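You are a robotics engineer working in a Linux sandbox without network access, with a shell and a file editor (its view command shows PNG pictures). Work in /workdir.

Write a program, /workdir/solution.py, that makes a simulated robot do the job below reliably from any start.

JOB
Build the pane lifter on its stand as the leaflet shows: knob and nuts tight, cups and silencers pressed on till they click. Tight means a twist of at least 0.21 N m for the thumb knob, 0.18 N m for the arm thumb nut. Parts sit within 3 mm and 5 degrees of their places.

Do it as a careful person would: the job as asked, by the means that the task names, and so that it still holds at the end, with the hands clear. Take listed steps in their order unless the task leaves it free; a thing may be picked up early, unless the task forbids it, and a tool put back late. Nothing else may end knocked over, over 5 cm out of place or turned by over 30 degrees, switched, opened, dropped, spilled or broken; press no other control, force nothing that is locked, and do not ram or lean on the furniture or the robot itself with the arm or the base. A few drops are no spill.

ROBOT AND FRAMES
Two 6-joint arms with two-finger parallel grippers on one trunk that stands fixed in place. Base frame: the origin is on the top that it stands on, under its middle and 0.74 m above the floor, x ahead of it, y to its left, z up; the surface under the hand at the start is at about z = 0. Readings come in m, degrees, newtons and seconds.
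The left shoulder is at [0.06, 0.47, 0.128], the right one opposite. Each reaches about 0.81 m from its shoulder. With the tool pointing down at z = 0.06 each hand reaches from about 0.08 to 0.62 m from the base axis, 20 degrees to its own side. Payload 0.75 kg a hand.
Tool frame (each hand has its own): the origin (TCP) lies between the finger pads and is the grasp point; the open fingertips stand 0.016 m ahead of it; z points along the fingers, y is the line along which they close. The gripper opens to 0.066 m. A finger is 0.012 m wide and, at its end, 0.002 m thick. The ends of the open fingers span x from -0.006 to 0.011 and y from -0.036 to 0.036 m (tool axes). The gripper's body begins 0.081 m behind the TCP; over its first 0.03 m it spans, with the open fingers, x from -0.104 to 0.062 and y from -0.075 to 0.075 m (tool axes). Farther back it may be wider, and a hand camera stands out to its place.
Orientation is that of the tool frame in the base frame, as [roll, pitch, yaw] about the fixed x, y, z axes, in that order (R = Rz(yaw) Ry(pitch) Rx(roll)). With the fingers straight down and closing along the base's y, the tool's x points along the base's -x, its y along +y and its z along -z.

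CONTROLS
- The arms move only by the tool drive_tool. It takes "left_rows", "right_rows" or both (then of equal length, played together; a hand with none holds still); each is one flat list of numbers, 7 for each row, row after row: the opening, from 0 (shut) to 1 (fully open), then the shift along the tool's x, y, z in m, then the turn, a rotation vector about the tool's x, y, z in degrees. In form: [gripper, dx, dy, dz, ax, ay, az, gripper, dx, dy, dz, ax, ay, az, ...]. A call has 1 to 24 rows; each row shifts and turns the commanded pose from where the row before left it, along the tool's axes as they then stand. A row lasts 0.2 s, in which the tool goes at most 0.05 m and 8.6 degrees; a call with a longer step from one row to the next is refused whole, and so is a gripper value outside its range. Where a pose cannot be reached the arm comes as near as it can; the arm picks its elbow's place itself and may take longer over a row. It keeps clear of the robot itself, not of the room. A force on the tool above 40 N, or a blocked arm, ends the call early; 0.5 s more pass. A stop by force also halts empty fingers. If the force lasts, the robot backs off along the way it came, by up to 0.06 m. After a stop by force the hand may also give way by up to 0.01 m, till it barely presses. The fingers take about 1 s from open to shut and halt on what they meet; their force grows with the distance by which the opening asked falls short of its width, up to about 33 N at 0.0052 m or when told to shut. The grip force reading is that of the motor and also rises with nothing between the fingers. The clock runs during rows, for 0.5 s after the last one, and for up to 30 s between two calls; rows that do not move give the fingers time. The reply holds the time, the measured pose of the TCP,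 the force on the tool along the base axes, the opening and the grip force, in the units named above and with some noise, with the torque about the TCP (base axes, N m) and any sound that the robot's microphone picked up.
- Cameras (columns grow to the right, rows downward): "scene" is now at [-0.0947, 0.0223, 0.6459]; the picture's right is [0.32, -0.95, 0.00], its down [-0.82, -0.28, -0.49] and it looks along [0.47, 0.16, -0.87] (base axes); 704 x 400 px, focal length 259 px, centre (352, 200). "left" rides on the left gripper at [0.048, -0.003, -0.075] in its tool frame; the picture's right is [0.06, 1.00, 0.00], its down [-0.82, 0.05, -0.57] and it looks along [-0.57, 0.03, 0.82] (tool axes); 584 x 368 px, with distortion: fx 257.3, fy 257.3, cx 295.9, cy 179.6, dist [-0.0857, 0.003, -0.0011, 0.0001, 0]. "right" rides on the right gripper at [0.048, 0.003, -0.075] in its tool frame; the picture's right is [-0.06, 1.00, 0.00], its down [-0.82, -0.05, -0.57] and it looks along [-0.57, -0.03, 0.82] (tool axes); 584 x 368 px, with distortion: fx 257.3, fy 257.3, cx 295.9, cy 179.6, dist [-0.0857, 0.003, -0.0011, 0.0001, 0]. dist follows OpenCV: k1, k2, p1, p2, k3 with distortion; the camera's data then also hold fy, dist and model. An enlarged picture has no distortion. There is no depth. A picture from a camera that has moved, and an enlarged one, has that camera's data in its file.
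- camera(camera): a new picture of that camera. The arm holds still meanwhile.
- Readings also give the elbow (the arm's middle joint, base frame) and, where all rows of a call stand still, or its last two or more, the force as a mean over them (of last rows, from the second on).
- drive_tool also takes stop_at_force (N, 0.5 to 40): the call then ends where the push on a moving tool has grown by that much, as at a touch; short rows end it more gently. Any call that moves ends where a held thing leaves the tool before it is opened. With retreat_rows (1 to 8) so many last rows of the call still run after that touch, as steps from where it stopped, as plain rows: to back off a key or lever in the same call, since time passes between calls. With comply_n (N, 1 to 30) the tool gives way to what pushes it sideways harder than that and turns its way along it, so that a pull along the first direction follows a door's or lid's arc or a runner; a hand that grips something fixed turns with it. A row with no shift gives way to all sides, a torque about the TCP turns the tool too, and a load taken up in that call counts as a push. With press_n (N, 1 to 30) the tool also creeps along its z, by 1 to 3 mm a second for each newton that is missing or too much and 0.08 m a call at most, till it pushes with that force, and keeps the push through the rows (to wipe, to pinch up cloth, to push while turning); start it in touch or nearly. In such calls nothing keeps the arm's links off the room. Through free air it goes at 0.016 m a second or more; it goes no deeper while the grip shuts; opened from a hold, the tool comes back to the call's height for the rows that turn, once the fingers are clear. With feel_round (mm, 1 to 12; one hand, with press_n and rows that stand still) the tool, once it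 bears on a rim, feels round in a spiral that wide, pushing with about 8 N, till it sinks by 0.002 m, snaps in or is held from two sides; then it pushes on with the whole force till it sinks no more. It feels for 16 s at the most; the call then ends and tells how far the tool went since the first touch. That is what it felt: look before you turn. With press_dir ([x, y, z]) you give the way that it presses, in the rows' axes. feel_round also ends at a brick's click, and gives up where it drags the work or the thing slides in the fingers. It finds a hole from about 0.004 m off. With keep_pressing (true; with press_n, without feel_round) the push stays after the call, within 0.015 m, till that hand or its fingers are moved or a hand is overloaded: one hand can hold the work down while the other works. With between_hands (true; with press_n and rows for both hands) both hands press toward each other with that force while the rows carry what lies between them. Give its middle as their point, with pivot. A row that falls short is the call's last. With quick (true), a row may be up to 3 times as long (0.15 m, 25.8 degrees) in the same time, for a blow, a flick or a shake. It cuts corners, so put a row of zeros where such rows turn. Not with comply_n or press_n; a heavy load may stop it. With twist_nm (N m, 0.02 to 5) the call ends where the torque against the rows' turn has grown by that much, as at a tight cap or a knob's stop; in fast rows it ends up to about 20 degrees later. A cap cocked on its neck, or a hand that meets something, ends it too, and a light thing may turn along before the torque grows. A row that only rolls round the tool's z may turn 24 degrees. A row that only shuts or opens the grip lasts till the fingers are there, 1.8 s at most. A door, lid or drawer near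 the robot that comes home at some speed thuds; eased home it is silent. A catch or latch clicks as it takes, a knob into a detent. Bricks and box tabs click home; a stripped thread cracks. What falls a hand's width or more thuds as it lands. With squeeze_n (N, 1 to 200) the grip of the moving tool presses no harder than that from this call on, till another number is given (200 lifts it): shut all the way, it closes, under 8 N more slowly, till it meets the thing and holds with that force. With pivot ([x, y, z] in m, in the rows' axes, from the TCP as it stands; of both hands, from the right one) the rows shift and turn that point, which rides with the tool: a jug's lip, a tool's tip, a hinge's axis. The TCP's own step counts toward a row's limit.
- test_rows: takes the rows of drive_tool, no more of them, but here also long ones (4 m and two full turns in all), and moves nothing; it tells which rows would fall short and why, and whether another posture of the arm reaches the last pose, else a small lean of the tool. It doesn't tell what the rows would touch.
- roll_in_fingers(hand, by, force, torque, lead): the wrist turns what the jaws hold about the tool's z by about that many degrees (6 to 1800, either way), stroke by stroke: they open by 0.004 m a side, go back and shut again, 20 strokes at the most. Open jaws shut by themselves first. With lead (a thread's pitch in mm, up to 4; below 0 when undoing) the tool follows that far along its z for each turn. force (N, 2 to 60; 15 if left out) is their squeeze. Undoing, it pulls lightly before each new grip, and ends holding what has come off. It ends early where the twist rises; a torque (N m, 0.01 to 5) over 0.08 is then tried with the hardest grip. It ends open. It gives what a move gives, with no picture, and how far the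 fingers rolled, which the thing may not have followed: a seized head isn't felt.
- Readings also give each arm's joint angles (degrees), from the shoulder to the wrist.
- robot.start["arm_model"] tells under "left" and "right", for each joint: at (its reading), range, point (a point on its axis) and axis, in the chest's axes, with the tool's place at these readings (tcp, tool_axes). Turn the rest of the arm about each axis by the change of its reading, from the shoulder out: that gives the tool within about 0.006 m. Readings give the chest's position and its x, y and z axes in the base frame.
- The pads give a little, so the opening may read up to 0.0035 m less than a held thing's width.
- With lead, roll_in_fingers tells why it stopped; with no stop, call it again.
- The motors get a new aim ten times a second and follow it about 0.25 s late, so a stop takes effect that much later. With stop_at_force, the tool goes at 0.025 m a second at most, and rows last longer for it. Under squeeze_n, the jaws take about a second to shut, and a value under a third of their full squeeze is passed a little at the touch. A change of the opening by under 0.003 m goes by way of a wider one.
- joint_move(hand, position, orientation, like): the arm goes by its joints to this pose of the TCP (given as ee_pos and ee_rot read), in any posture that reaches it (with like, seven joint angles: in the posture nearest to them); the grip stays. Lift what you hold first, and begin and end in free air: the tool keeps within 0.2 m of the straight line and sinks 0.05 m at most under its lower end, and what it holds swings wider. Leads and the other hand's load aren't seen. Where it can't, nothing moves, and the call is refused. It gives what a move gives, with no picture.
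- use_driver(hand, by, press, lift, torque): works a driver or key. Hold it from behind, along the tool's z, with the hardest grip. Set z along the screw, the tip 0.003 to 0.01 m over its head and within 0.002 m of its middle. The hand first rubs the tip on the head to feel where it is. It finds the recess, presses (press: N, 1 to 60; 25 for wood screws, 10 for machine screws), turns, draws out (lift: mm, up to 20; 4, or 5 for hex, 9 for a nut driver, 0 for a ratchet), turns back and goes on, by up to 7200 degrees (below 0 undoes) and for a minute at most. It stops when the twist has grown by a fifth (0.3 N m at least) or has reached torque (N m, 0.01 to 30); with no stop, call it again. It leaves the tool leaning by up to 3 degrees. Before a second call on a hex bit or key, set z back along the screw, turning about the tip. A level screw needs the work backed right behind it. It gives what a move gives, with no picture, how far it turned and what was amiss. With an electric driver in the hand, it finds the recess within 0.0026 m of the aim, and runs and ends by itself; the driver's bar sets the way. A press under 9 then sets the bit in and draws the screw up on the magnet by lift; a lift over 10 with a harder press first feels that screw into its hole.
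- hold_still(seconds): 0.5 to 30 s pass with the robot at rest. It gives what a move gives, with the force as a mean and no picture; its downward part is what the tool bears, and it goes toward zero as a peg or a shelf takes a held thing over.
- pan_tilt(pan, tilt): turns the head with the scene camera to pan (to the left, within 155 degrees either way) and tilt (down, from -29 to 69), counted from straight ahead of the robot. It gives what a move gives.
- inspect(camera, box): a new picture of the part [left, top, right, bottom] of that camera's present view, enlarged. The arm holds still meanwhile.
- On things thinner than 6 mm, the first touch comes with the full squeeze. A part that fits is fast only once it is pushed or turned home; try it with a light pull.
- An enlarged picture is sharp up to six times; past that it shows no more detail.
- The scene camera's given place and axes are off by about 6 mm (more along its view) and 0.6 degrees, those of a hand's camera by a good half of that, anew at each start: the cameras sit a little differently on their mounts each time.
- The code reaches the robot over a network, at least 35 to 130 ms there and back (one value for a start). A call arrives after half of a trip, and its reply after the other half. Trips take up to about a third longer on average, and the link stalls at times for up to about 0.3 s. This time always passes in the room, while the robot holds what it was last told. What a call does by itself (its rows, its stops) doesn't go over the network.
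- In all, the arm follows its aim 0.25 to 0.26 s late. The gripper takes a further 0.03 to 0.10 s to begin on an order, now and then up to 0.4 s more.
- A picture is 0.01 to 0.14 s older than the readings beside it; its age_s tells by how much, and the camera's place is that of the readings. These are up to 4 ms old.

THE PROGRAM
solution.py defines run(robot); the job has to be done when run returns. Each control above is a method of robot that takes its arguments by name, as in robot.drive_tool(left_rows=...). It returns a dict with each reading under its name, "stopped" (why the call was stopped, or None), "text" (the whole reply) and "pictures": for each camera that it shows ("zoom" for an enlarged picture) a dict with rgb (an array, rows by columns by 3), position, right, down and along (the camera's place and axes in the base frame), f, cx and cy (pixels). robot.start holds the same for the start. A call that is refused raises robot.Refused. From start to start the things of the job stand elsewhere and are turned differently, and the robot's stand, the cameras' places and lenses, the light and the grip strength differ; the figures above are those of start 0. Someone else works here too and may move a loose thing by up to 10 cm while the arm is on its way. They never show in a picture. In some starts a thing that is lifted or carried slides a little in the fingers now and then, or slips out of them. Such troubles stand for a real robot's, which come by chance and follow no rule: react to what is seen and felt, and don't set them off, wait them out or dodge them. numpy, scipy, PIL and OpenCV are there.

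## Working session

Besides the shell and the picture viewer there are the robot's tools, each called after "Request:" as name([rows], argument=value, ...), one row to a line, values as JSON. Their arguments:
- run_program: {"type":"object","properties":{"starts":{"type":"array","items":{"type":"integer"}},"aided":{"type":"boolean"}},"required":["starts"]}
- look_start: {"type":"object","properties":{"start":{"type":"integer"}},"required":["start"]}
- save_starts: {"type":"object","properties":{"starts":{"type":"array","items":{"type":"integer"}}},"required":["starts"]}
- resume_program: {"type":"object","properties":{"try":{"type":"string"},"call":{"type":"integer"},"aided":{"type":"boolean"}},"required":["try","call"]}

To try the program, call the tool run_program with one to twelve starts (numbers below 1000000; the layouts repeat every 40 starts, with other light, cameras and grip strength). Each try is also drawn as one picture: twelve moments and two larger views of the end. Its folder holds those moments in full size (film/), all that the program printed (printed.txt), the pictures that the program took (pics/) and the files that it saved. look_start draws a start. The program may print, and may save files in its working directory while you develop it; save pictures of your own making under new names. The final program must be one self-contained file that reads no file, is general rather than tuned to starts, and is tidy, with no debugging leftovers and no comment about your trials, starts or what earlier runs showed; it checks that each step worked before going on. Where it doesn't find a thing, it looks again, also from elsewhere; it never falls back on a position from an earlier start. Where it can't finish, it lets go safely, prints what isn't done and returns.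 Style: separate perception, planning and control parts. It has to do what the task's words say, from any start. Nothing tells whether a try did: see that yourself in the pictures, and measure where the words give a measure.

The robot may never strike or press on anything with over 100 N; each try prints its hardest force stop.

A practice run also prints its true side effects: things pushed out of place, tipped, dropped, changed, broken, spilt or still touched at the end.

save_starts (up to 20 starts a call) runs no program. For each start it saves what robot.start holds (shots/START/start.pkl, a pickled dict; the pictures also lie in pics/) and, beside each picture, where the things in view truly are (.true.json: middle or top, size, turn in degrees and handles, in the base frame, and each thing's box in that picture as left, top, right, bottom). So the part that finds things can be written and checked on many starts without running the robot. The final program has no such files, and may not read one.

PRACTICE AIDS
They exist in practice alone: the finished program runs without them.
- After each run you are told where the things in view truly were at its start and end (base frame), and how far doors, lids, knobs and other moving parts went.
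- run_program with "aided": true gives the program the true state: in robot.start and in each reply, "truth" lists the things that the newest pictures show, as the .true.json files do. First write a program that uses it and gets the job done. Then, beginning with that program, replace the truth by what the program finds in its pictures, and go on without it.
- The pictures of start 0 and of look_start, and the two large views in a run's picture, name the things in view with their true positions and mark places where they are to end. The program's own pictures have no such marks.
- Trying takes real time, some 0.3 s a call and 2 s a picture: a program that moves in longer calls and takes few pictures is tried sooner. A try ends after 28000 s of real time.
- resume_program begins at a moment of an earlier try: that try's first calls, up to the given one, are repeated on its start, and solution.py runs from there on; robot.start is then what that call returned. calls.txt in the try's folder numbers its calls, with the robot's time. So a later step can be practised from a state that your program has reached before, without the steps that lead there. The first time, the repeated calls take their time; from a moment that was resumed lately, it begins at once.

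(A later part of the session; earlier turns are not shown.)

```bash
cd /workdir; cat parts/a_geom.py; sed -n 1,183p parts/b_models.py
```

```text
"""Builds the pane lifter on its stand with two arms.

Geometry and models come first, then perception (World), planning (Planner), control (Hand) and the job (Job).
Lengths are in metres and angles in radians, unless a comment says otherwise.
"""
import math
import re
from dataclasses import dataclass
from functools import cached_property, lru_cache, partial

import cv2
import numpy as np
from scipy.spatial import ConvexHull, cKDTree
from scipy.spatial.transform import Rotation

MM = 0.001
DEGREE = math.pi / 180
UP = np.array([0.0, 0.0, 1.0])


# ======================================================================================
# Rigid motions
# ======================================================================================

def turn(vector):
    return cv2.Rodrigues(np.array(vector, float))[0]


def turn_vector(matrix):
    sine = np.array([matrix[2, 1] - matrix[1, 2], matrix[0, 2] - matrix[2, 0], matrix[1, 0] - matrix[0, 1]]) / 2
    angle = math.atan2(math.hypot(*sine), (matrix.trace() - 1) / 2)
    return sine / np.sinc(angle / math.pi) if angle < 3 else Rotation.from_matrix(matrix).as_rotvec()


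def frame(position=(0.0, 0.0, 0.0), axes=None):
    pose = np.eye(4)
    pose[:3, 3] = position
    if axes is not None:
        pose[:3, :3] = axes
    return pose


def about_y(angle):
    cos, sin = math.cos(angle), math.sin(angle)
    return np.array([[cos, 0, sin], [0, 1, 0], [-sin, 0, cos]])


def about_z(angle):
    cos, sin = math.cos(angle), math.sin(angle)
    return np.array([[cos, -sin, 0], [sin, cos, 0], [0, 0, 1]])


def flat(x, y, z=0.0, yaw=0.0):
    return frame((x, y, z), about_z(yaw))


def downward(yaw, lean=0.0):
    """The axes of a tool that points down with its x away from a heading, then leans toward that heading."""
    return about_z(yaw) @ about_y(math.pi - lean)


def inverse(pose):
    return frame(-pose[:3, :3].T @ pose[:3, 3], pose[:3, :3].T)


def apply(pose, points):
    return np.asarray(points, float) @ pose[:3, :3].T + pose[:3, 3]


def nudge(step):
    """A pose from three shifts and a rotation vector."""
    return frame(step[:3], turn(step[3:]))


def difference(start, end):
    """The step, in the axes of start, that leads to end."""
    change = inverse(start) @ end
    return np.r_[change[:3, 3], turn_vector(change[:3, :3])]


def adjoint(pose):
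    """Carries a small step from the axes of pose into the axes around it."""
    x, y, z = pose[:3, 3]
    result = np.zeros((6, 6))
    result[:3, :3] = result[3:, 3:] = pose[:3, :3]
    result[:3, 3:] = np.array([[0, -z, y], [z, 0, -x], [-y, x, 0]]) @ pose[:3, :3]
    return result


def shifted(pose, shift):
    return frame(pose[:3, 3] + shift, pose[:3, :3])


def turned(pose, rotation, point):
    """The pose turned by a rotation matrix about a point."""
    return frame(point - rotation @ point, rotation) @ pose


def heading(pose):
    return math.atan2(pose[1, 0], pose[0, 0])


def tilt(pose):
    return math.acos(np.clip(pose[2, 2], -1, 1))


def scatter(shift, spin, point=(0.0, 0.0, 0.0)):
    """The covariance of a pose that may shift (mm, per axis) and turn about a point (degrees, per axis)."""
    spread = adjoint(frame(point)) * np.r_[np.ones(3) * shift * MM, np.ones(3) * spin * DEGREE]
    return spread @ spread.T


def wrap(angle, period=2 * np.pi):
    return (angle + period / 2) % period - period / 2


def unit(vectors):
    return vectors / np.maximum(np.linalg.norm(vectors, axis=-1, keepdims=True), 1e-12)


# ======================================================================================
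# Shapes
# ======================================================================================

class Solid:
    """A convex piece, kept as corner points and bounding planes."""

    def __init__(self, corners):
        self.corners = np.array(corners, float)
        planes = np.unique(ConvexHull(self.corners).equations.round(7), axis=0)
        self.normals, self.offsets = planes[:, :3], planes[:, 3]
        self.middle = (self.corners.min(0) + self.corners.max(0)) / 2

    def skin(self, spacing):
        """Points that cover the surface, no farther apart than the spacing."""
        points = []
        for a, b, c in self.corners[ConvexHull(self.corners).simplices]:
            count = math.ceil(max(np.linalg.norm([b - a, c - a, c - b], axis=1)) / spacing * 2)
            i, j = np.triu_indices(count + 1)
            points.append(a + (np.outer(i, b - a) + np.outer(count - j, c - a)) / count)
        points = np.vstack(points)
        kept = np.unique(np.round(points / spacing), axis=0, return_index=True)[1]
        return np.vstack([self.corners, points[kept]])

    def hides(self, eye, rays, margin):
        """Which rays from the eye pass through this piece."""
        slope = self.normals @ rays.T
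        slope[slope == 0] = 1e-12
        crossing = (margin - self.normals @ eye - self.offsets)[:, None] / slope
        return np.where(slope < 0, crossing, 0).max(0) < np.where(slope > 0, crossing, 1).min(0)


def grazes(rays, balls):
    """Which rays from the origin (columns) pass through which balls (rows), each given as x, y, z and radius."""
    dots, lengths = balls[:, :3] @ rays.T, (rays * rays).sum(1)
    along = np.clip(dots / lengths, 0, 1)
    return along * (2 * dots - along * lengths) > (balls ** 2 @ (1, 1, 1, -1))[:, None]


def spread_out(counts):
    """For so many samples on each of several edges: the edge of each sample, and how far along it lies (0 to 1)."""
    counts = counts.astype(int)
    edge = np.repeat(np.arange(len(counts)), counts)
    return edge, (np.arange(len(edge)) - (np.cumsum(counts) - counts)[edge] + 0.5) / counts[edge]


def ball_around(points):
    middle = (points.min(0) + points.max(0)) / 2
    return np.r_[middle, np.linalg.norm(points - middle, axis=1).max() + 1 * MM]


class Shape:
    """Convex pieces with the edges that a camera can find on them. Sizes are given in mm."""

    def __init__(self):
        self.solids, self.lines, self.rings, self.cones = [], [], [], []

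    def line(self, start, end):
        self.lines.append((np.array(start, float) * MM, np.array(end, float) * MM))
        return self

    def outline(self, corners):
        for start, end in zip(corners, corners[1:] + corners[:1]):
            self.line(start, end)
        return self

    def ring(self, x, y, z, radius, weight=1):
        self.rings += [np.array([x, y, z, radius]) * MM] * weight
        return self

    def hull(self, corners):
        self.solids.append(Solid(np.array(corners, float) * MM))
        return self

    def box(self, x0, x1, y0, y1, z0, z1, foot=True):
        plan = [(x0, y0), (x1, y0), (x1, y1), (x0, y1)]
        for z in (z0, z1) if foot else (z1,):
            self.outline([(x, y, z) for x, y in plan])
        return self.hull([(x, y, z) for x, y in plan for z in (z0, z1)])

    def cone(self, x, y, z0, z1, r0, r1=None, rims=(1, 1), sides=1):
        """A round piece. The edges of its two rims and of its sides count so many times in a fit."""
        r1 = r0 if r1 is None else r1
        angles = np.linspace(0, 2 * np.pi, 20, endpoint=False)
        self.ring(x, y, z0, r0, rims[0]).ring(x, y, z1, r1, rims[1])
        self.cones += [np.array([x, y, z0, z1, r0, r1]) * MM] * sides
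        return self.hull([(x + r * np.cos(a), y + r * np.sin(a), z) for z, r in ((z0, r0), (z1, r1)) for a in angles])

    @cached_property
    def corners(self):
        return np.vstack([solid.corners for solid in self.solids])

    @cached_property
    def ball(self):
        return ball_around(self.corners)

    @cached_property
    def balls(self):
        return np.array([ball_around(solid.corners) for solid in self.solids])

    def skin(self, spacing):
        return np.vstack([solid.skin(spacing) for solid in self.solids])

    def gaps(self, points):
        """How far each of the points lies outside the shape."""
        return np.min([(points @ solid.normals.T + solid.offsets).max(1) for solid in self.solids], axis=0)

    def distance(self, points, far):
        """How far the nearest of the points lies outside the shape, at most `far`."""
        points = points[np.all((points > self.corners.min(0) - far) & (points < self.corners.max(0) + far), axis=1)]
        return self.gaps(points).min(initial=far) if len(points) else far

    def hides(self, eye, points, margin):
        """Which of the points the shape, grown by a margin, hides from the eye."""
        rays, hidden = points - eye, np.zeros(len(points), bool)
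        for solid, near in zip(self.solids, grazes(rays, self.balls - np.append(eye, 0))):
            near &= ~hidden
            if near.any():
                hidden[near] = solid.hides(eye, rays[near], margin)
        return hidden

    def contours(self, eye):
        """The straight edges, and the lines along which the round sides turn away from the eye."""
        lines = list(self.lines)
        for x, y, z0, z1, r0, r1 in self.cones:
            cosine = (r0 + (r1 - r0) * (eye[2] - z0) / (z1 - z0)) / max(math.hypot(eye[0] - x, eye[1] - y), 1e-9)
            for side in (-1, 1) if abs(cosine) < 1 else ():
                angle = math.atan2(eye[1] - y, eye[0] - x) + side * math.acos(cosine)
                lines.append([(x + r * math.cos(angle), y + r * math.sin(angle), z) for z, r in ((z0, r0), (z1, r1))])
        return np.array(lines).reshape(-1, 2, 3)

    def edges(self, eye, pitch):
        """Points on the edges seen from the eye, about pitch radians apart, and the edges' directions."""
        starts, ends = self.contours(eye).transpose(1, 0, 2)
        line, share = spread_out(np.minimum(np.linalg.norm(unit(ends - eye) - unit(starts - eye), axis=1) / pitch, 60))
        rings = np.array(self.rings).reshape(-1, 4)
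        counts = np.minimum(2 * np.pi * rings[:, 3] / np.linalg.norm(rings[:, :3] - eye, axis=1) / pitch, 72)
        ring, turns = spread_out(counts * (counts >= 5))
        cos, sin = np.cos(2 * np.pi * turns), np.sin(2 * np.pi * turns)
        points = np.vstack([starts[line] + share[:, None] * (ends - starts)[line],
                            rings[ring, :3] + rings[ring, 3:] * np.array([cos, sin, 0 * cos]).T])
        tangents = np.vstack([unit(ends - starts)[line], np.array([-sin, cos, 0 * cos]).T])
        shown = ~self.hides(eye, points, -0.03 * MM)
        return points[shown], tangents[shown]


class Group:
    """Several shapes, each with its pose, whose edges are sought together."""

    def __init__(self, members):
        self.members = members

    def edges(self, eye, pitch):
        edges = [(pose, *shape.edges(apply(inverse(pose), eye), pitch)) for shape, pose in self.members]
        return (np.vstack([apply(pose, points) for pose, points, _ in edges]),
                np.vstack([tangents @ pose[:3, :3].T for pose, _, tangents in edges]))
# ======================================================================================
# Models of the parts, the furniture and the gripper (mm, z up from the underside)
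# ======================================================================================

@dataclass
class Grip:
    """How the fingers hold a part: they close along the y axis of a frame on it."""

    pose: np.ndarray
    bite: float                      # how far the fingertips go past that frame
    width: float                     # what the opening reads then
    opening: float                   # how wide they open to pass the part
    pad: float                       # where along the tool's x the pads hold it
    spill: tuple = None              # a rest, and a pose from which the part falls into it when it is let go

    @property
    def point(self):
        return self.pose[:3, 3]

    def scatter(self, shift, spin):
        """The covariance of a part that may shift (mm) and turn (degrees) along the grip's axes."""
        return adjoint(self.pose) @ scatter(np.array(shift), np.array(spin)) @ adjoint(self.pose).T


@dataclass(eq=False)
class Kind:
    name: str
    shape: Shape
    colour: str
    painted: int                     # so many of the shape's first solids have that colour
    shade: tuple = (-9.0, 9.0)       # range of its brightness, as a logarithm of the table's
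    count: int = 0                   # so many belong to the lifter
    is_round: bool = False
    weight: float = 0.0              # in newtons, where it matters
    label: str = ""                  # the lettering on its long sides, where only that tells its top from its bottom

    def __post_init__(self):
        self.rests, self.grips = {"upright": np.eye(4)}, {}
        self.middle = np.mean([solid.middle for solid in self.shape.solids[:self.painted]], axis=0)
        self.radius = np.linalg.norm(self.shape.corners - self.middle, axis=1).max()
        self.span = 2 * self.shape.corners[:, 1].max()
        self.skin = self.shape.skin(5 * MM if self.count else max(6 * MM, self.radius / 11))
        inside = np.vstack([solid.middle + 0.6 * (solid.skin(self.radius / 3) - solid.middle)
                            for solid in self.shape.solids[:self.painted]])
        self.core = inside[::len(inside) // 60 + 1]

    def on_table(self, degrees, endwise=False):
        """The pose in which it touches the table at the origin, tipped over by an angle."""
        pose = frame(axes=turn(np.radians((0, degrees, 0) if self.is_round or endwise else (degrees, 0, 0))))
        foot = apply(pose, self.middle) * (1, 1, 0) + UP * apply(pose, self.shape.corners)[:, 2].min()
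        return shifted(pose, -foot)

    def may_rest(self, **angles):
        self.rests.update({name: self.on_table(degrees, name == "edge") for name, degrees in angles.items()})
        return self

    def held(self, rest, height, bite, width, pad=3.5, spill=None):
        """Adds the grip for a rest, at a height above the table. The upright one serves for rests that have none."""
        opening = round(self.span if rest == "upright" else width * MM, 3) + FINGER_GAP
        pose = inverse(self.rests[rest]) @ frame(UP * height * MM)
        spill = spill and (spill[0], self.on_table(spill[1]))
        self.grips[rest] = Grip(pose, bite * MM, width * MM, opening, pad * MM, spill)
        return self

    def grip(self, rest="upright"):
        return self.grips.get(rest, self.grips["upright"])


def stand_shape():
    shape = Shape().box(-59.8, 59.8, -74.8, 74.8, 0, 6.9)
    shape.outline([(-54, -40.6, 6.9), (-39.3, -40.6, 6.9), (-39.3, 40.6, 6.9), (-54, 40.6, 6.9)])
    shape.cone(0, 0, 6.9, 34, 20, rims=(0, 0), sides=0).cone(0, 0, 34, 49.4, 34)
    shape.cone(0, 0, 49.4, 95.5, 3.6, rims=(0, 0))
    for side in (-1, 1):
        shape.cone(0, 22 * side, 49.4, 64, 2.4, rims=(0, 0))
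        for end in (-1, 1):
            shape.ring(47.4 * end, 62.5 * side, 8.3, 4.8).ring(47.4 * end, 62.5 * side, 8.3, 2)
    return shape


def beam_shape():
    shape = Shape().box(-117.8, 117.8, -16, 16, 0, 11.7).ring(0, 0, 11.7, 4.45)
    for end in (-1, 1):
        shape.ring(22 * end, 0, 11.7, 2.9).cone(STUD * end, 0, 11.7, 36, 2.7, rims=(0, 4), sides=3)
        for near, far in ((78, 84.5), (111.4, 117.8)):
            shape.box(near * end, far * end, -16, 16, 11.7, 15.3, foot=False)
    return shape


def ejector_shape():
    shape = Shape().box(-52.9, 52.9, -15.9, 15.9, 0, 22)
    for x, radius in ((0, 4.4), (22.1, 2.95), (-22.1, 2.95), (PORT, 4.17), (-PORT, 4.17)):
        shape.ring(x, 0, 22, radius).ring(x, 0, 0, radius)
    return shape


def cross_arm_shape():
    shape = Shape().box(-72.9, 72.9, -12, 12, 0, 11.5).ring(0, 0, 11.5, 3.3, weight=3)
    for end in (-1, 1):
        shape.cone(POST * end, 0, 11.5, 14.8, 8.9, sides=0).cone(POST * end, 0, 14.8, 50, 3.85, rims=(0, 1))
    return shape


def thumb_shape(radius, height, hub, neck, bore):
    shape = Shape().cone(0, 0, neck, height, radius).cone(0, 0, 0, neck, hub, rims=(1, 0))
    return shape.ring(0, 0, height, bore).ring(0, 0, 0, bore)


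def silencer_shape():
    return Shape().cone(0, 0, 9.2, 30.8, 7.7).cone(0, 0, 0, 9.2, 3.75, rims=(1, 0))


def sleeve_shape():
    return Shape().cone(0, 0, 0, 23.8, 8.9).ring(0, 0, 23.8, 4.5).ring(0, 0, 0, 4.5)


def cup_shape():
    shape = Shape().cone(0, 0, 19.5, 29.5, 10.4, 19.8, rims=(0, 0))
    shape.cone(0, 0, 29.5, 31, 19.8, rims=(0, 1), sides=0)
    shape.cone(0, 0, 14.6, 19.5, 14.2, 10.4, rims=(1, 0)).cone(0, 0, 12, 14.6, 10.4, 14.2, rims=(0, 0))
    return shape.cone(0, 0, 0, 12, 9.9, rims=(1, 0)).ring(0, 0, 0, 4.2)


def leaflet_shape():
    """A sheet that leans back from its foot on the y axis, cut in strips so that each has a height of its own."""
    shape = Shape().outline([(0, -210, 0), (0, 210, 0), (135, 210, 265), (135, -210, 265)])
    for low in np.arange(8) / 8:
        shape.hull([(135 * s + x, y, 265 * s) for s in (low, low + 1 / 8) for y in (-210, 210) for x in (0, 6)])
    return shape.hull([(135, y, z) for y in (-200, 200) for z in (0, 255)] + [(195, y, 0) for y in (-200, 200)])


@lru_cache(maxsize=32)
def finger_shape(width):
    """Both fingers in the tool frame; each section is (z, x from, x to, y from, y to), y counted from the opening."""
    sections = [(15, -0.4, 9.3, 0, 2), (-25, -15.5, 17.4, 4.2, 19.3), (-47, -25, 28, 6.5, 27), (-81, -27, 28, 8, 28)]
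    shape, half = Shape(), width / MM / 2
    for side in (-1, 1):
        for pair in zip(sections, sections[1:]):
            shape.hull([(x, side * (half + y), z) for z, *span in pair for x in span[:2] for y in span[2:]])
        shape.line((9.3, side * half, 15), (-0.4, side * half, 15))
        shape.line((-0.4, side * half, 15), (-22.7, side * (half + 6.3), -45))
        shape.line((9.3, side * (half + 2), 15), (17.4, side * (half + 19.3), -25))
    return shape


STUD, PORT, POST = 97.5, 41.1, 60.0      # mm from the middle: the beam's studs, the ejector's ports, an arm's posts
BLACK, METAL, WHITE = (-9.0, -0.75), (-0.9, 0.5), (-0.3, 9.0)
LETTERING = (38 * MM, 6 * MM)            # the length and height of a label's text
FINGERTIP = 15 * MM                      # the fingertips stand so far ahead of the TCP
FINGER_GAP = 12 * MM                     # by so much the fingers open wider than a part
FULL_OPENING = 66 * MM

STAND = Kind("stand", stand_shape(), "neutral", 1, BLACK)
LEAFLET = Kind("leaflet", leaflet_shape(), "neutral", 8, WHITE)
HOLDER = Kind("holder", Shape().box(-45, 45, -15, 15, 0, 12), "neutral", 1, BLACK)
BEAM = Kind("main beam", beam_shape(), "neutral", 1, METAL, count=1, weight=1.5)
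EJECTOR = Kind("ejector", ejector_shape(), "blue", 1, count=1, weight=1.0, label="EJECTOR")
CROSS_ARM = Kind("cross arm", cross_arm_shape(), "red", 1, count=2, weight=0.7)
KNOB = Kind("thumb knob", thumb_shape(15.9, 18.7, 9.6, 7.4, 4.3), "neutral", 1, BLACK, count=1, is_round=True)
NUT = Kind("thumb nut", thumb_shape(12.85, 16, 8.3, 6.9, 3.4), "neutral", 1, METAL, count=2, is_round=True)
SILENCER = Kind("silencer", silencer_shape(), "neutral", 1, WHITE, count=2, is_round=True)
SLEEVE = Kind("sleeve", sleeve_shape(), "yellow", 1, count=4, is_round=True)
CUP = Kind("suction cup", cup_shape(), "neutral", 4, BLACK, count=4, is_round=True)

BEAM.may_rest(lying=90).held("upright", 6, 3.5, 32).held("lying", 25, 4, 12, spill=("upright", 50))
EJECTOR.may_rest(lying=90, edge=90, inverted=180).held("upright", 10, 4, 32)
EJECTOR.held("lying", 25, 4, 22, spill=("upright", 42))
CROSS_ARM.may_rest(lying=90).held("upright", 8, 2, 24).held("lying", 18, 3, 12, spill=("upright", 40))
KNOB.may_rest(lying=51, edge=90, inverted=180).held("upright", 12, 3, 30.5, pad=1.5)
NUT.may_rest(lying=56, edge=90, inverted=180).held("upright", 11, 3, 24.5, pad=1.5)
SILENCER.may_rest(lying=90, inverted=180).held("upright", 17, 3, 15.5)
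SLEEVE.may_rest(lying=90).held("upright", 12, 3, 17)
CUP.may_rest(lying=71, inverted=180).held("upright", 30, 20, 34.5).held("inverted", 26, 2, 19.5, spill=("lying", 110))
KINDS = (STAND, HOLDER, BEAM, EJECTOR, CROSS_ARM, KNOB, NUT, SILENCER, SLEEVE, CUP)

GRIPPER_BODY = (Shape().box(-28, 28, -75, 75, -106, -81).box(38, 62, -11, 11, -92, -70).box(28, 50, -11, 11, -106, -85)
                .box(-104, -28, -28, 28, -150, -102).box(-32, 28, -28, 28, -215, -106))
POLE = Kind("pole", Shape().cone(0, 0, 0, 16, 54).cone(0, 0, 16, 60, 42).hull(
    [(x + dx, dy, z) for x, z in ((0, 60), (-230, 400)) for dx in (-30, 30) for dy in (-30, 30)]), "neutral", 3)
ARM_BASE = Kind("arm base", Shape().cone(0, 0, 0, 20, 108).cone(0, 0, 20, 82, 72).cone(0, 0, 82, 165, 58)
                .box(-200, -60, -52, 52, 0, 62), "neutral", 4)
```

```bash
cd /workdir; cat parts/c_vision.py
```

```text
# ======================================================================================
# Perception: one picture
# ======================================================================================

def camera_pose(picture):
    axes = np.c_[picture["right"], picture["down"], picture["along"]]
    return frame(picture["position"], Rotation.from_matrix(axes).as_matrix())


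class View:
    """A picture freed of distortion, with its colours judged against the green of the table."""

    def __init__(self, picture):
        self.given_pose = camera_pose(picture)
        self.focal = picture["f"]
        self.centre = np.array([picture["cx"], picture["cy"]]) - 0.5
        self.size = np.array(picture["rgb"].shape[1::-1])
        self.rgb = self.undistorted(picture)
        smooth = cv2.GaussianBlur(self.rgb.astype(np.float32), (0, 0), 0.8)
        logs = np.log(smooth + 6)
        cast = (logs[..., 0] + logs[..., 2]) / 2 - logs[..., 1]
        warmth = (logs[..., 0] - logs[..., 2]) / 2
        shade = logs.mean(2)
        green = (cast < -0.13) & (cast > -0.4) & (np.abs(warmth) < 0.22) & (shade > 4.1)
        if green.sum() < 200:
            green = cast <= np.quantile(cast, 0.05)
        level = np.median(shade[green])
        cast, warmth, self.shade = cast - np.median(cast[green]), warmth - np.median(warmth[green]), shade - level
        plain = np.abs(warmth) < 0.28
        self.colours = {"red": (warmth >= 0.28) & (cast > 0.3), "yellow": (warmth >= 0.28) & (cast < 0.15),
                        "blue": warmth <= -0.28, "neutral": plain & ((cast > 0.115) | (self.shade < -0.95))}
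        self.table = (np.abs(warmth) < 0.11) & ~self.colours["neutral"]
        tones = np.sqrt(smooth * (160 / math.exp(level)) + 6)
        self.tones = (2 * tones - tones.mean(2, keepdims=True)).astype(np.float32)

    def undistorted(self, picture):
        if "dist" not in picture:
            return picture["rgb"]
        ideal = np.array([[self.focal, 0, self.centre[0]], [0, self.focal, self.centre[1]], [0, 0, 1]])
        lens = ideal.copy()
        lens[1, 1] = picture.get("fy", self.focal)
        maps = cv2.initUndistortRectifyMap(lens, np.array(picture["dist"], float), None, ideal,
                                           tuple(self.size.tolist()), cv2.CV_32FC1)
        return cv2.remap(picture["rgb"], *maps, cv2.INTER_CUBIC, borderMode=cv2.BORDER_REPLICATE)

    def project(self, points):
        return points[..., :2] / np.maximum(points[..., 2:], 4 * MM) * self.focal + self.centre

    def contains(self, points, border=3):
        pixels = self.project(points)
        return (points[:, 2] > 20 * MM) & np.all((pixels > border) & (pixels < self.size - 1 - border), axis=1)

    def on_level(self, camera, pixels, height):
        """Where the sight lines through the pixels meet a level plane."""
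        slopes = (np.atleast_2d(pixels) - self.centre) / self.focal
        rays = np.c_[slopes, np.ones(len(slopes))] @ camera[:3, :3].T
        return camera[:3, 3] + rays * (height - camera[2, 3]) / np.minimum(rays[:, 2:], -0.05)

    def motion(self, pose, points):
        """How the pixels of a shape's points move with a small step of its pose."""
        seen = apply(pose, points)
        slopes = np.zeros((len(points), 2, 3))
        slopes[:, 0, 0] = slopes[:, 1, 1] = 1
        slopes[:, :, 2] = -seen[:, :2] / seen[:, 2:]
        slopes = slopes * (self.focal / seen[:, 2, None, None]) @ pose[:3, :3]
        return np.concatenate([slopes, np.cross(points[:, None], slopes)], axis=2)

    def paint(self, mask, solids, pose, corner=(0, 0)):
        """Fills the outline of the solids in a mask whose top left pixel is the given corner of the picture."""
        for solid in solids:
            points = apply(pose, solid.corners)
            if points[:, 2].max() > 20 * MM:
                pixels = np.clip(self.project(points) - corner, -2e4, 2e4)
                cv2.fillConvexPoly(mask, cv2.convexHull(np.round(pixels * 8).astype(np.int32)), 1, shift=3)
        return mask

    def nearest_edges(self, pixels, normals, reach):
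        """The distance along each normal to the likeliest edge within reach, and how clear that edge is."""
        steps = np.arange(-math.ceil(reach) - 1, math.ceil(reach) + 1.1, 0.5)
        across = pixels[:, None] + steps[:, None] * normals[:, None]
        profile = 0
        for side in (-1.2, 0, 1.2):
            grid = (across + side * normals[:, None, ::-1] * (-1, 1)).astype(np.float32)
            profile = profile + cv2.remap(self.tones, grid, None, cv2.INTER_CUBIC, borderMode=cv2.BORDER_REPLICATE) / 3
        slope, steps = np.linalg.norm(profile[:, 2:] - profile[:, :-2], axis=2), steps[1:-1]
        peaks = np.zeros(slope.shape, bool)
        peaks[:, 1:-1] = (slope[:, 1:-1] >= slope[:, 2:]) & (slope[:, 1:-1] > slope[:, :-2])
        merit = peaks * slope / (slope + 0.8) * np.exp(-(steps / reach) ** 2)
        best = np.clip(merit.argmax(1), 1, len(steps) - 2)
        before, top, after = (slope[np.arange(len(pixels)), best + k] for k in (-1, 0, 1))
        offsets = steps[best] + 0.25 * np.clip((before - after) / np.minimum(before - 2 * top + after, -1e-6), -1, 1)
        return offsets, peaks.any(1) * np.clip((top - 0.15) / 0.6, 0, 1)

    def edge_maps(self, low, high, blur):
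        """For eight directions, how near each pixel of a window is to an edge that faces that way."""
        window = self.tones[low[1]:high[1], low[0]:high[0]]
        dx, dy = (cv2.Sobel(window, cv2.CV_32F, *order) / 8 for order in ((1, 0), (0, 1)))
        xx, xy, yy = (dx * dx).sum(2), (dx * dy).sum(2), (dy * dy).sum(2)
        maps = []
        for angle in np.arange(8) * math.pi / 8:
            cos, sin = math.cos(angle), math.sin(angle)
            energy = np.maximum(cos * cos * xx + 2 * cos * sin * xy + sin * sin * yy, 0)
            strength = (energy / (energy + 0.15) * (energy / (xx + yy + 1e-9)) ** 4).astype(np.float32)
            maps.append(cv2.GaussianBlur(cv2.dilate(strength, np.ones((blur, blur), np.uint8)), (0, 0), blur / 3))
        return np.array(maps)

    def lettering(self, kind, pose):
        """How well the label on the side of a part that faces the camera reads upright, and how well upside down."""
        side, grain = np.sign(inverse(pose)[1, 3]), 0.25 * MM
        down, across = np.mgrid[-9 * MM:9 * MM:grain, -24 * MM:24 * MM:grain]
        points = kind.middle + np.dstack([-side * across, np.full_like(across, side * kind.span / 2), -down])
        strip = cv2.remap(self.rgb[..., 0], self.project(apply(pose, points)).astype(np.float32), None, cv2.INTER_CUBIC)
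        text = cv2.putText(np.zeros((80, 400), np.uint8), kind.label, (10, 60), cv2.FONT_HERSHEY_DUPLEX, 2, 255, 10)
        left, top, width, height = cv2.boundingRect(text)
        size = [round(length / grain) for length in LETTERING]
        text = cv2.resize(text[top:top + height, left:left + width], size, interpolation=cv2.INTER_AREA)
        text = cv2.GaussianBlur(text, (0, 0), 1.5)
        return [cv2.matchTemplate(strip, way, cv2.TM_CCOEFF_NORMED).max() for way in (text, cv2.flip(text, -1))]


@dataclass
class Match:
    pose: np.ndarray          # of the shape, in the camera's frame
    information: np.ndarray   # how sharply the edges fix a step of that pose
    pull: tuple = (0,) * 6    # and how they still pull on it
    quality: float = 1.0      # the share of the expected edge points that were found

    def bearing(self):
        """The match without what size and foreshortening tell, which a far camera misjudges for all things alike."""
        eye = np.r_[inverse(self.pose)[:3, 3], 0, 0, 0]
        doubt = np.outer(eye, eye) / 10 + scatter(0, np.array([10, 10, 0]))
        keep = np.linalg.inv(np.eye(6) + self.information @ doubt)
        return Match(self.pose, keep @ self.information, keep @ self.pull, self.quality)


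class Matcher:
    """Lays a shape on a picture by its edges. Poses are in the camera's frame; screens are (shape, pose, margin)."""

    ENOUGH = 10                      # the fewest edge points for a fit
    ROUNDING = 0.55 * MM             # how far a rounded edge may show from where the shape has it

    def __init__(self, view, shape, screens=()):
        self.view, self.shape, self.screens = view, shape, screens
        balls = [(*apply(pose, screen.ball[:3]), screen.ball[3]) for screen, pose, _ in screens]
        self.balls = np.reshape(balls, (-1, 4))

    def visible(self, pose, points):
        seen = apply(pose, points)
        shown = self.view.contains(seen)
        for (shape, place, margin), near in zip(self.screens, grazes(seen, self.balls).any(1)):
            if near and shown.any():
                back = inverse(place)
                shown[shown] = ~shape.hides(back[:3, 3], apply(back, seen[shown]), margin)
        return shown

    def samples(self, pose, spacing=3.5):
        """Edge points of the shape that should show, their pixels and the edges' normals in the picture."""
        points, tangents = self.shape.edges(inverse(pose)[:3, 3], spacing / self.view.focal)
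        shown = self.visible(pose, points)
        points, tangents = points[shown], tangents[shown]
        pixels = self.view.project(apply(pose, points))
        along = unit(self.view.project(apply(pose, points + 0.1 * MM * tangents)) - pixels)
        return points, pixels, along[:, ::-1] * (1, -1)

    def search(self, pose, covariance):
        """Tries a grid of poses along the three ways in which the outline may have moved most."""
        points, pixels, normals = self.samples(pose)
        if len(points) < self.ENOUGH:
            return None
        every = len(points) // 160 + 1
        points, pixels, normals = points[::every], pixels[::every], normals[::every]
        root = np.linalg.cholesky(covariance)
        motion = self.view.motion(pose, points).reshape(-1, 6) @ root
        _, spreads, ways = np.linalg.svd(motion, full_matrices=False)
        spreads, ways = spreads[:3] / math.sqrt(len(points)), ways[:3]
        if spreads[0] < 1.2:
            return pose
        step = max(1.5, np.prod(np.maximum(spreads, 1.5)) ** (1 / 3) / 4, spreads[0] / 16)
        axes = [np.arange(-int(3 * spread / step), int(3 * spread / step) + 1) * step / spread for spread in spreads]
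        grid = np.stack(np.meshgrid(*axes), -1).reshape(-1, 3)
        grid = grid[(grid ** 2).sum(1) < 10]
        moved = np.round(pixels.ravel() + grid @ ways @ motion.T).astype(np.int32).reshape(len(grid), -1, 2)
        moved = np.clip(moved, 0, self.view.size - 1)
        low, high = np.maximum(moved.min((0, 1)) - 4, 0), moved.max((0, 1)) + 5
        maps = self.view.edge_maps(low, high, round(step))
        facing = np.round(np.arctan2(normals[:, 1], normals[:, 0]) * 8 / math.pi).astype(int) % 8
        scores = maps[facing, moved[..., 1] - low[1], moved[..., 0] - low[0]].mean(1) - 0.006 * (grid ** 2).sum(1)
        return pose @ nudge(root @ (grid[scores.argmax()] @ ways))

    def fit(self, expected, covariance):
        """The best pose near the expected one, or None where too little of the shape shows."""
        pose = self.search(expected, covariance)
        if pose is None:
            return None
        prior = np.linalg.inv(covariance)
        moved = math.inf
        for reach in (3, 2, 2) if pose is expected else (5, 3, 2, 2):
            if moved > 1.5:
                points, first, normals = self.samples(pose)
                if len(points) < self.ENOUGH:
                    return None
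                slack = max(self.ROUNDING * self.view.focal / np.median(apply(pose, points)[:, 2]), 1)
            reach *= slack
            pixels = self.view.project(apply(pose, points))
            offsets, clarity = self.view.nearest_edges(pixels, normals, reach)
            targets = pixels + normals * offsets[:, None]
            slopes = np.einsum("ni,nij->nj", normals, self.view.motion(pose, points))
            for _ in range(3):
                errors = ((targets - pixels) * normals).sum(1)
                weights = 3 / (1 + len(points) / 80) / slack ** 2 * clarity / (1 + (3 * errors / reach) ** 2) ** 2
                information = slopes.T @ (slopes * weights[:, None])
                pull = slopes.T @ (weights * errors)
                step = np.linalg.solve(information + prior, pull + prior @ difference(pose, expected))
                pose = pose @ nudge(step)
                pixels = self.view.project(apply(pose, points))
            moved = np.abs(pixels - first).max()
        quality = np.mean((np.abs(errors) < slack) & (clarity > 0.25))
        return Match(pose, information, pull - information @ step, quality)

    def share(self, mask, pose, points):
        """The share of the points that fall on a mask, or None where most of them are hidden."""
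        shown = self.visible(pose, points)
        if shown.mean() < 0.3:
            return None
        columns, rows = np.round(self.view.project(apply(pose, points[shown]))).astype(int).T
        return mask[rows, columns].mean()


@dataclass
class Sighting:
    kind: Kind
    rest: str
    pose: np.ndarray          # in the base frame
    score: float
    match: Match = None

    def middle(self):
        return apply(self.pose, self.kind.middle)

    def shows(self, body):
        """Whether it is a known body, lying much as that was thought to."""
        gaps = self.kind.shape.gaps(apply(inverse(self.pose) @ body.pose(), body.kind.skin))
        return (self.kind, self.rest) == (body.kind, body.rest) and gaps.max() < 7 * MM

    def covers(self, body):
        """Whether it takes the room of a known body."""
        return any(kind.shape.gaps(apply(inverse(pose), points)).min() < -1 * MM for kind, pose, points in (
            (self.kind, self.pose, apply(body.pose(), body.kind.core)),
            (body.kind, body.pose(), apply(self.pose, self.kind.core))))


def ranked(sightings):
    return sorted(sightings, key=lambda sighting: -sighting.score)


class Finder:
    """Finds things that lie on the table: patches of colour are compared with each kind's outline, then its edges."""

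    SURE, LIKELY = 1.33, 1.05

    def __init__(self, view, camera, screens, complete):
        self.view, self.camera, self.screens = view, camera, screens
        self.complete = complete          # the kinds of which no part is missing: a further one is less likely
        self.to_camera = inverse(camera)
        self.taken = np.zeros(view.size[::-1], np.uint8)
        for shape, pose, _ in screens:
            view.paint(self.taken, shape.solids, pose)

    def masks(self):
        """The masks of each colour. Dark things are also taken alone, and parted where they only touch."""
        free = cv2.dilate(self.taken, np.ones((3, 3), np.uint8)) == 0
        neutral, dark = self.view.colours["neutral"], self.view.shade < -0.6
        pixel = self.camera[2, 3] / self.view.focal / max(-self.camera[2, 2], 0.5)
        masks = [(colour, mask, 0) for colour, mask in self.view.colours.items()]
        masks += [("neutral", neutral & ~dark, 0), ("neutral", neutral & dark, 0), ("neutral", neutral & dark, 20 * MM),
                  ("yellow", self.view.colours["yellow"], 12 * MM)]
        for colour, mask, neck in masks:
            disc = cv2.getStructuringElement(cv2.MORPH_ELLIPSE, (int(np.clip(neck / pixel / 2, 1, 20)) * 2 + 1,) * 2)
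            yield colour, cv2.morphologyEx((mask & free).astype(np.uint8), cv2.MORPH_OPEN, disc)

    def patches(self):
        """Connected patches of one colour with table around them, as (colour, corner, mask)."""
        for colour, mask in self.masks():
            _, labels, boxes, _ = cv2.connectedComponentsWithStats(mask)
            for label, (left, top, width, height, area) in enumerate(boxes[1:], 1):
                low, high = np.array([left, top]), np.array([left + width, top + height])
                if area < 40 or low.min() < 1 or np.any(high >= self.view.size):
                    continue
                border = max(width, height) // 2 + 4
                low, high = np.maximum(low - border, 0), high + border
                window = np.s_[low[1]:high[1], low[0]:high[0]]
                patch = (labels[window] == label).astype(np.uint8)
                contours = cv2.findContours(patch, cv2.RETR_EXTERNAL, cv2.CHAIN_APPROX_SIMPLE)[0]
                cv2.drawContours(patch, contours, -1, 1, cv2.FILLED)
                around = cv2.dilate(patch, np.ones((9, 9), np.uint8)) > patch
                if self.view.table[window][around].mean() > 0.3 and self.taken[window][patch > 0].mean() < 0.5:
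                    yield colour, low, patch

    def overlap(self, kind, pose, corner, patch):
        """How well the kind's outline covers the patch. Its bare metal may mirror the table, so that does not count."""
        pose = self.to_camera @ pose
        painted = self.view.paint(np.zeros_like(patch), kind.shape.solids[:kind.painted], pose, corner)
        bare = self.view.paint(np.zeros_like(patch), kind.shape.solids[kind.painted:], pose, corner) & patch
        return ((painted | bare) & patch).sum() / (painted | patch).sum()

    def outlines(self, kind, rest, corner, patch):
        """The kind laid on the patch in all turns, resting that way; those that cover it best come first."""
        pixels = np.argwhere(patch)[:, ::-1] + corner
        middle = apply(kind.rests[rest], kind.middle)
        spots = self.view.on_level(self.camera, pixels[::len(pixels) // 200 + 1], middle[2])
        size = math.sqrt(len(pixels)) / self.view.focal * np.linalg.norm(spots.mean(0) - self.camera[:3, 3])
        if not 0.4 < size / kind.radius < 2.6:
            return []
        way = np.linalg.eigh(np.cov(spots[:, :2].T))[1][:, 1]
        upright = abs(kind.rests[rest][2, 2]) > 0.99
        turns = np.arange(1 if upright and kind.is_round else 6 if upright else 12) * math.pi / 6
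        turns = turns + math.atan2(way[1], way[0])
        if kind is STAND:
            turns = wrap(turns, math.pi)      # its label faces the robot
        poses = [flat(*spots.mean(0)[:2], 0, yaw) @ kind.rests[rest] for yaw in turns]
        return ranked(Sighting(kind, rest, pose, self.overlap(kind, pose, corner, patch)) for pose in poses)

    def confirm(self, sighting, corner, patch):
        """Fits the sighting's edges and scores it by outline, edges and brightness."""
        kind = sighting.kind
        pixel = np.linalg.norm(sighting.pose[:3, 3] - self.camera[:3, 3]) / self.view.focal / MM
        slack = pixel + 0.06 * kind.radius / MM
        covariance = table_scatter(kind.rests[sighting.rest], (slack, slack, 0.3), (0.5, 0.5, 6))
        sighting.match = Matcher(self.view, kind.shape, self.screens).fit(self.to_camera @ sighting.pose, covariance)
        if sighting.match is None:
            sighting.score = 0
            return sighting
        sighting.pose = self.camera @ sighting.match.pose
        sighting.score = (sighting.match.quality + 0.6 * self.overlap(kind, sighting.pose, corner, patch)
                          + 0.12 * (sighting.rest == "upright") - 0.15 * (kind in self.complete))
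        return sighting

    def name(self, kinds, corner, patch):
        """The best sighting for a patch. Other rests, then other turns, are tried only while nothing fits it well."""
        shade = np.median(self.view.shade[tuple((np.argwhere(patch) + corner[::-1]).T)])
        kinds = [kind for kind in kinds if kind.shade[0] - 0.15 < shade < kind.shade[1] + 0.15]

        def rounds():
            yield ranked(guess for kind in kinds for guess in self.outlines(kind, "upright", corner, patch)[:1])
            tipped = [self.outlines(kind, rest, corner, patch) for kind in kinds for rest in list(kind.rests)[1:]]
            yield ranked(guess for turns in tipped for guess in turns[:2])[:9]
            yield ranked(guess for turns in tipped for guess in turns
                         if guess.kind.is_round and guess.kind not in self.complete and guess.match is None)[:24]

        best = Sighting(None, None, None, 0.0)
        for guesses in rounds():
            best = ranked([best] + [self.confirm(guess, corner, patch) for guess in guesses if guess.score > 0.45])[0]
            if best.score > self.SURE:
                break
        return best

    def find(self, kinds, wanted):
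        """Sightings of the given kinds whose places pass the test `wanted`."""
        found, unsure = [], []

        def claim(sighting):
            outline = self.view.paint(np.zeros_like(self.taken), sighting.kind.shape.solids, sighting.match.pose)
            if self.taken[outline > 0].mean() < 0.4:
                self.taken |= outline
                found.append(sighting)

        for colour, corner, patch in self.patches():
            if wanted(self.view.on_level(self.camera, np.argwhere(patch).mean(0)[::-1] + corner, 10 * MM)[0]):
                sighting = self.name([kind for kind in kinds if kind.colour == colour], corner, patch)
                if sighting.score > self.SURE:
                    claim(sighting)
                elif sighting.score > self.LIKELY:
                    unsure.append(sighting)
        for sighting in ranked(unsure):
            claim(sighting)
        return found

    def find_leaflet(self):
        """Tries places for the leaflet's foot, which has paper above it and table before and beside it."""
        along = np.linspace(-0.195, 0.195, 12)
        on_paper = [(0.006, y, 0.012) for y in along] + [(0.015, y, 0.03) for y in (-0.2, 0.2)] * 2
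        on_table = [(-0.012, y, 0) for y in along] + [(x, y, 0) for x in (0.005, 0.015, 0.025) for y in (-0.23, 0.23)]
        paper = self.view.colours["neutral"] & (self.view.shade > -0.2)
        places = np.mgrid[0.2:0.8:0.01, -0.45:0.45:0.01, 0:1].reshape(3, -1).T
        best = Sighting(LEAFLET, "upright", np.eye(4), 0.0)
        for yaw in np.arange(-24, 25, 3) * DEGREE:
            votes = []
            for marks, mask in ((on_paper, paper), (on_table, self.view.table)):
                pixels = self.view.project(apply(self.to_camera, places[:, None] + apply(flat(0, 0, 0, yaw), marks)))
                pixels = np.clip(np.round(pixels).astype(int), 0, self.view.size - 1)
                votes.append(mask[pixels[..., 1], pixels[..., 0]].mean(1))
            scores = votes[0] * votes[1]
            if scores.max() > best.score:
                best.pose, best.score = flat(*places[scores.argmax()], yaw), scores.max()
        if best.score > 0.6:
            covariance = scatter(np.array([8, 8, 0.5]), np.array([0.5, 3, 2]))
            best.match = Matcher(self.view, LEAFLET.shape, self.screens).fit(self.to_camera @ best.pose, covariance)
        if best.match is None:
            return []
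        best.pose = self.camera @ best.match.pose
        return [best]


def table_scatter(rest, shift, spin):
    """The covariance, in its own axes, of a thing that rests that way and may shift and turn in the table's axes."""
    back = adjoint(inverse(rest))
    return back @ scatter(np.array(shift), np.array(spin)) @ back.T
```

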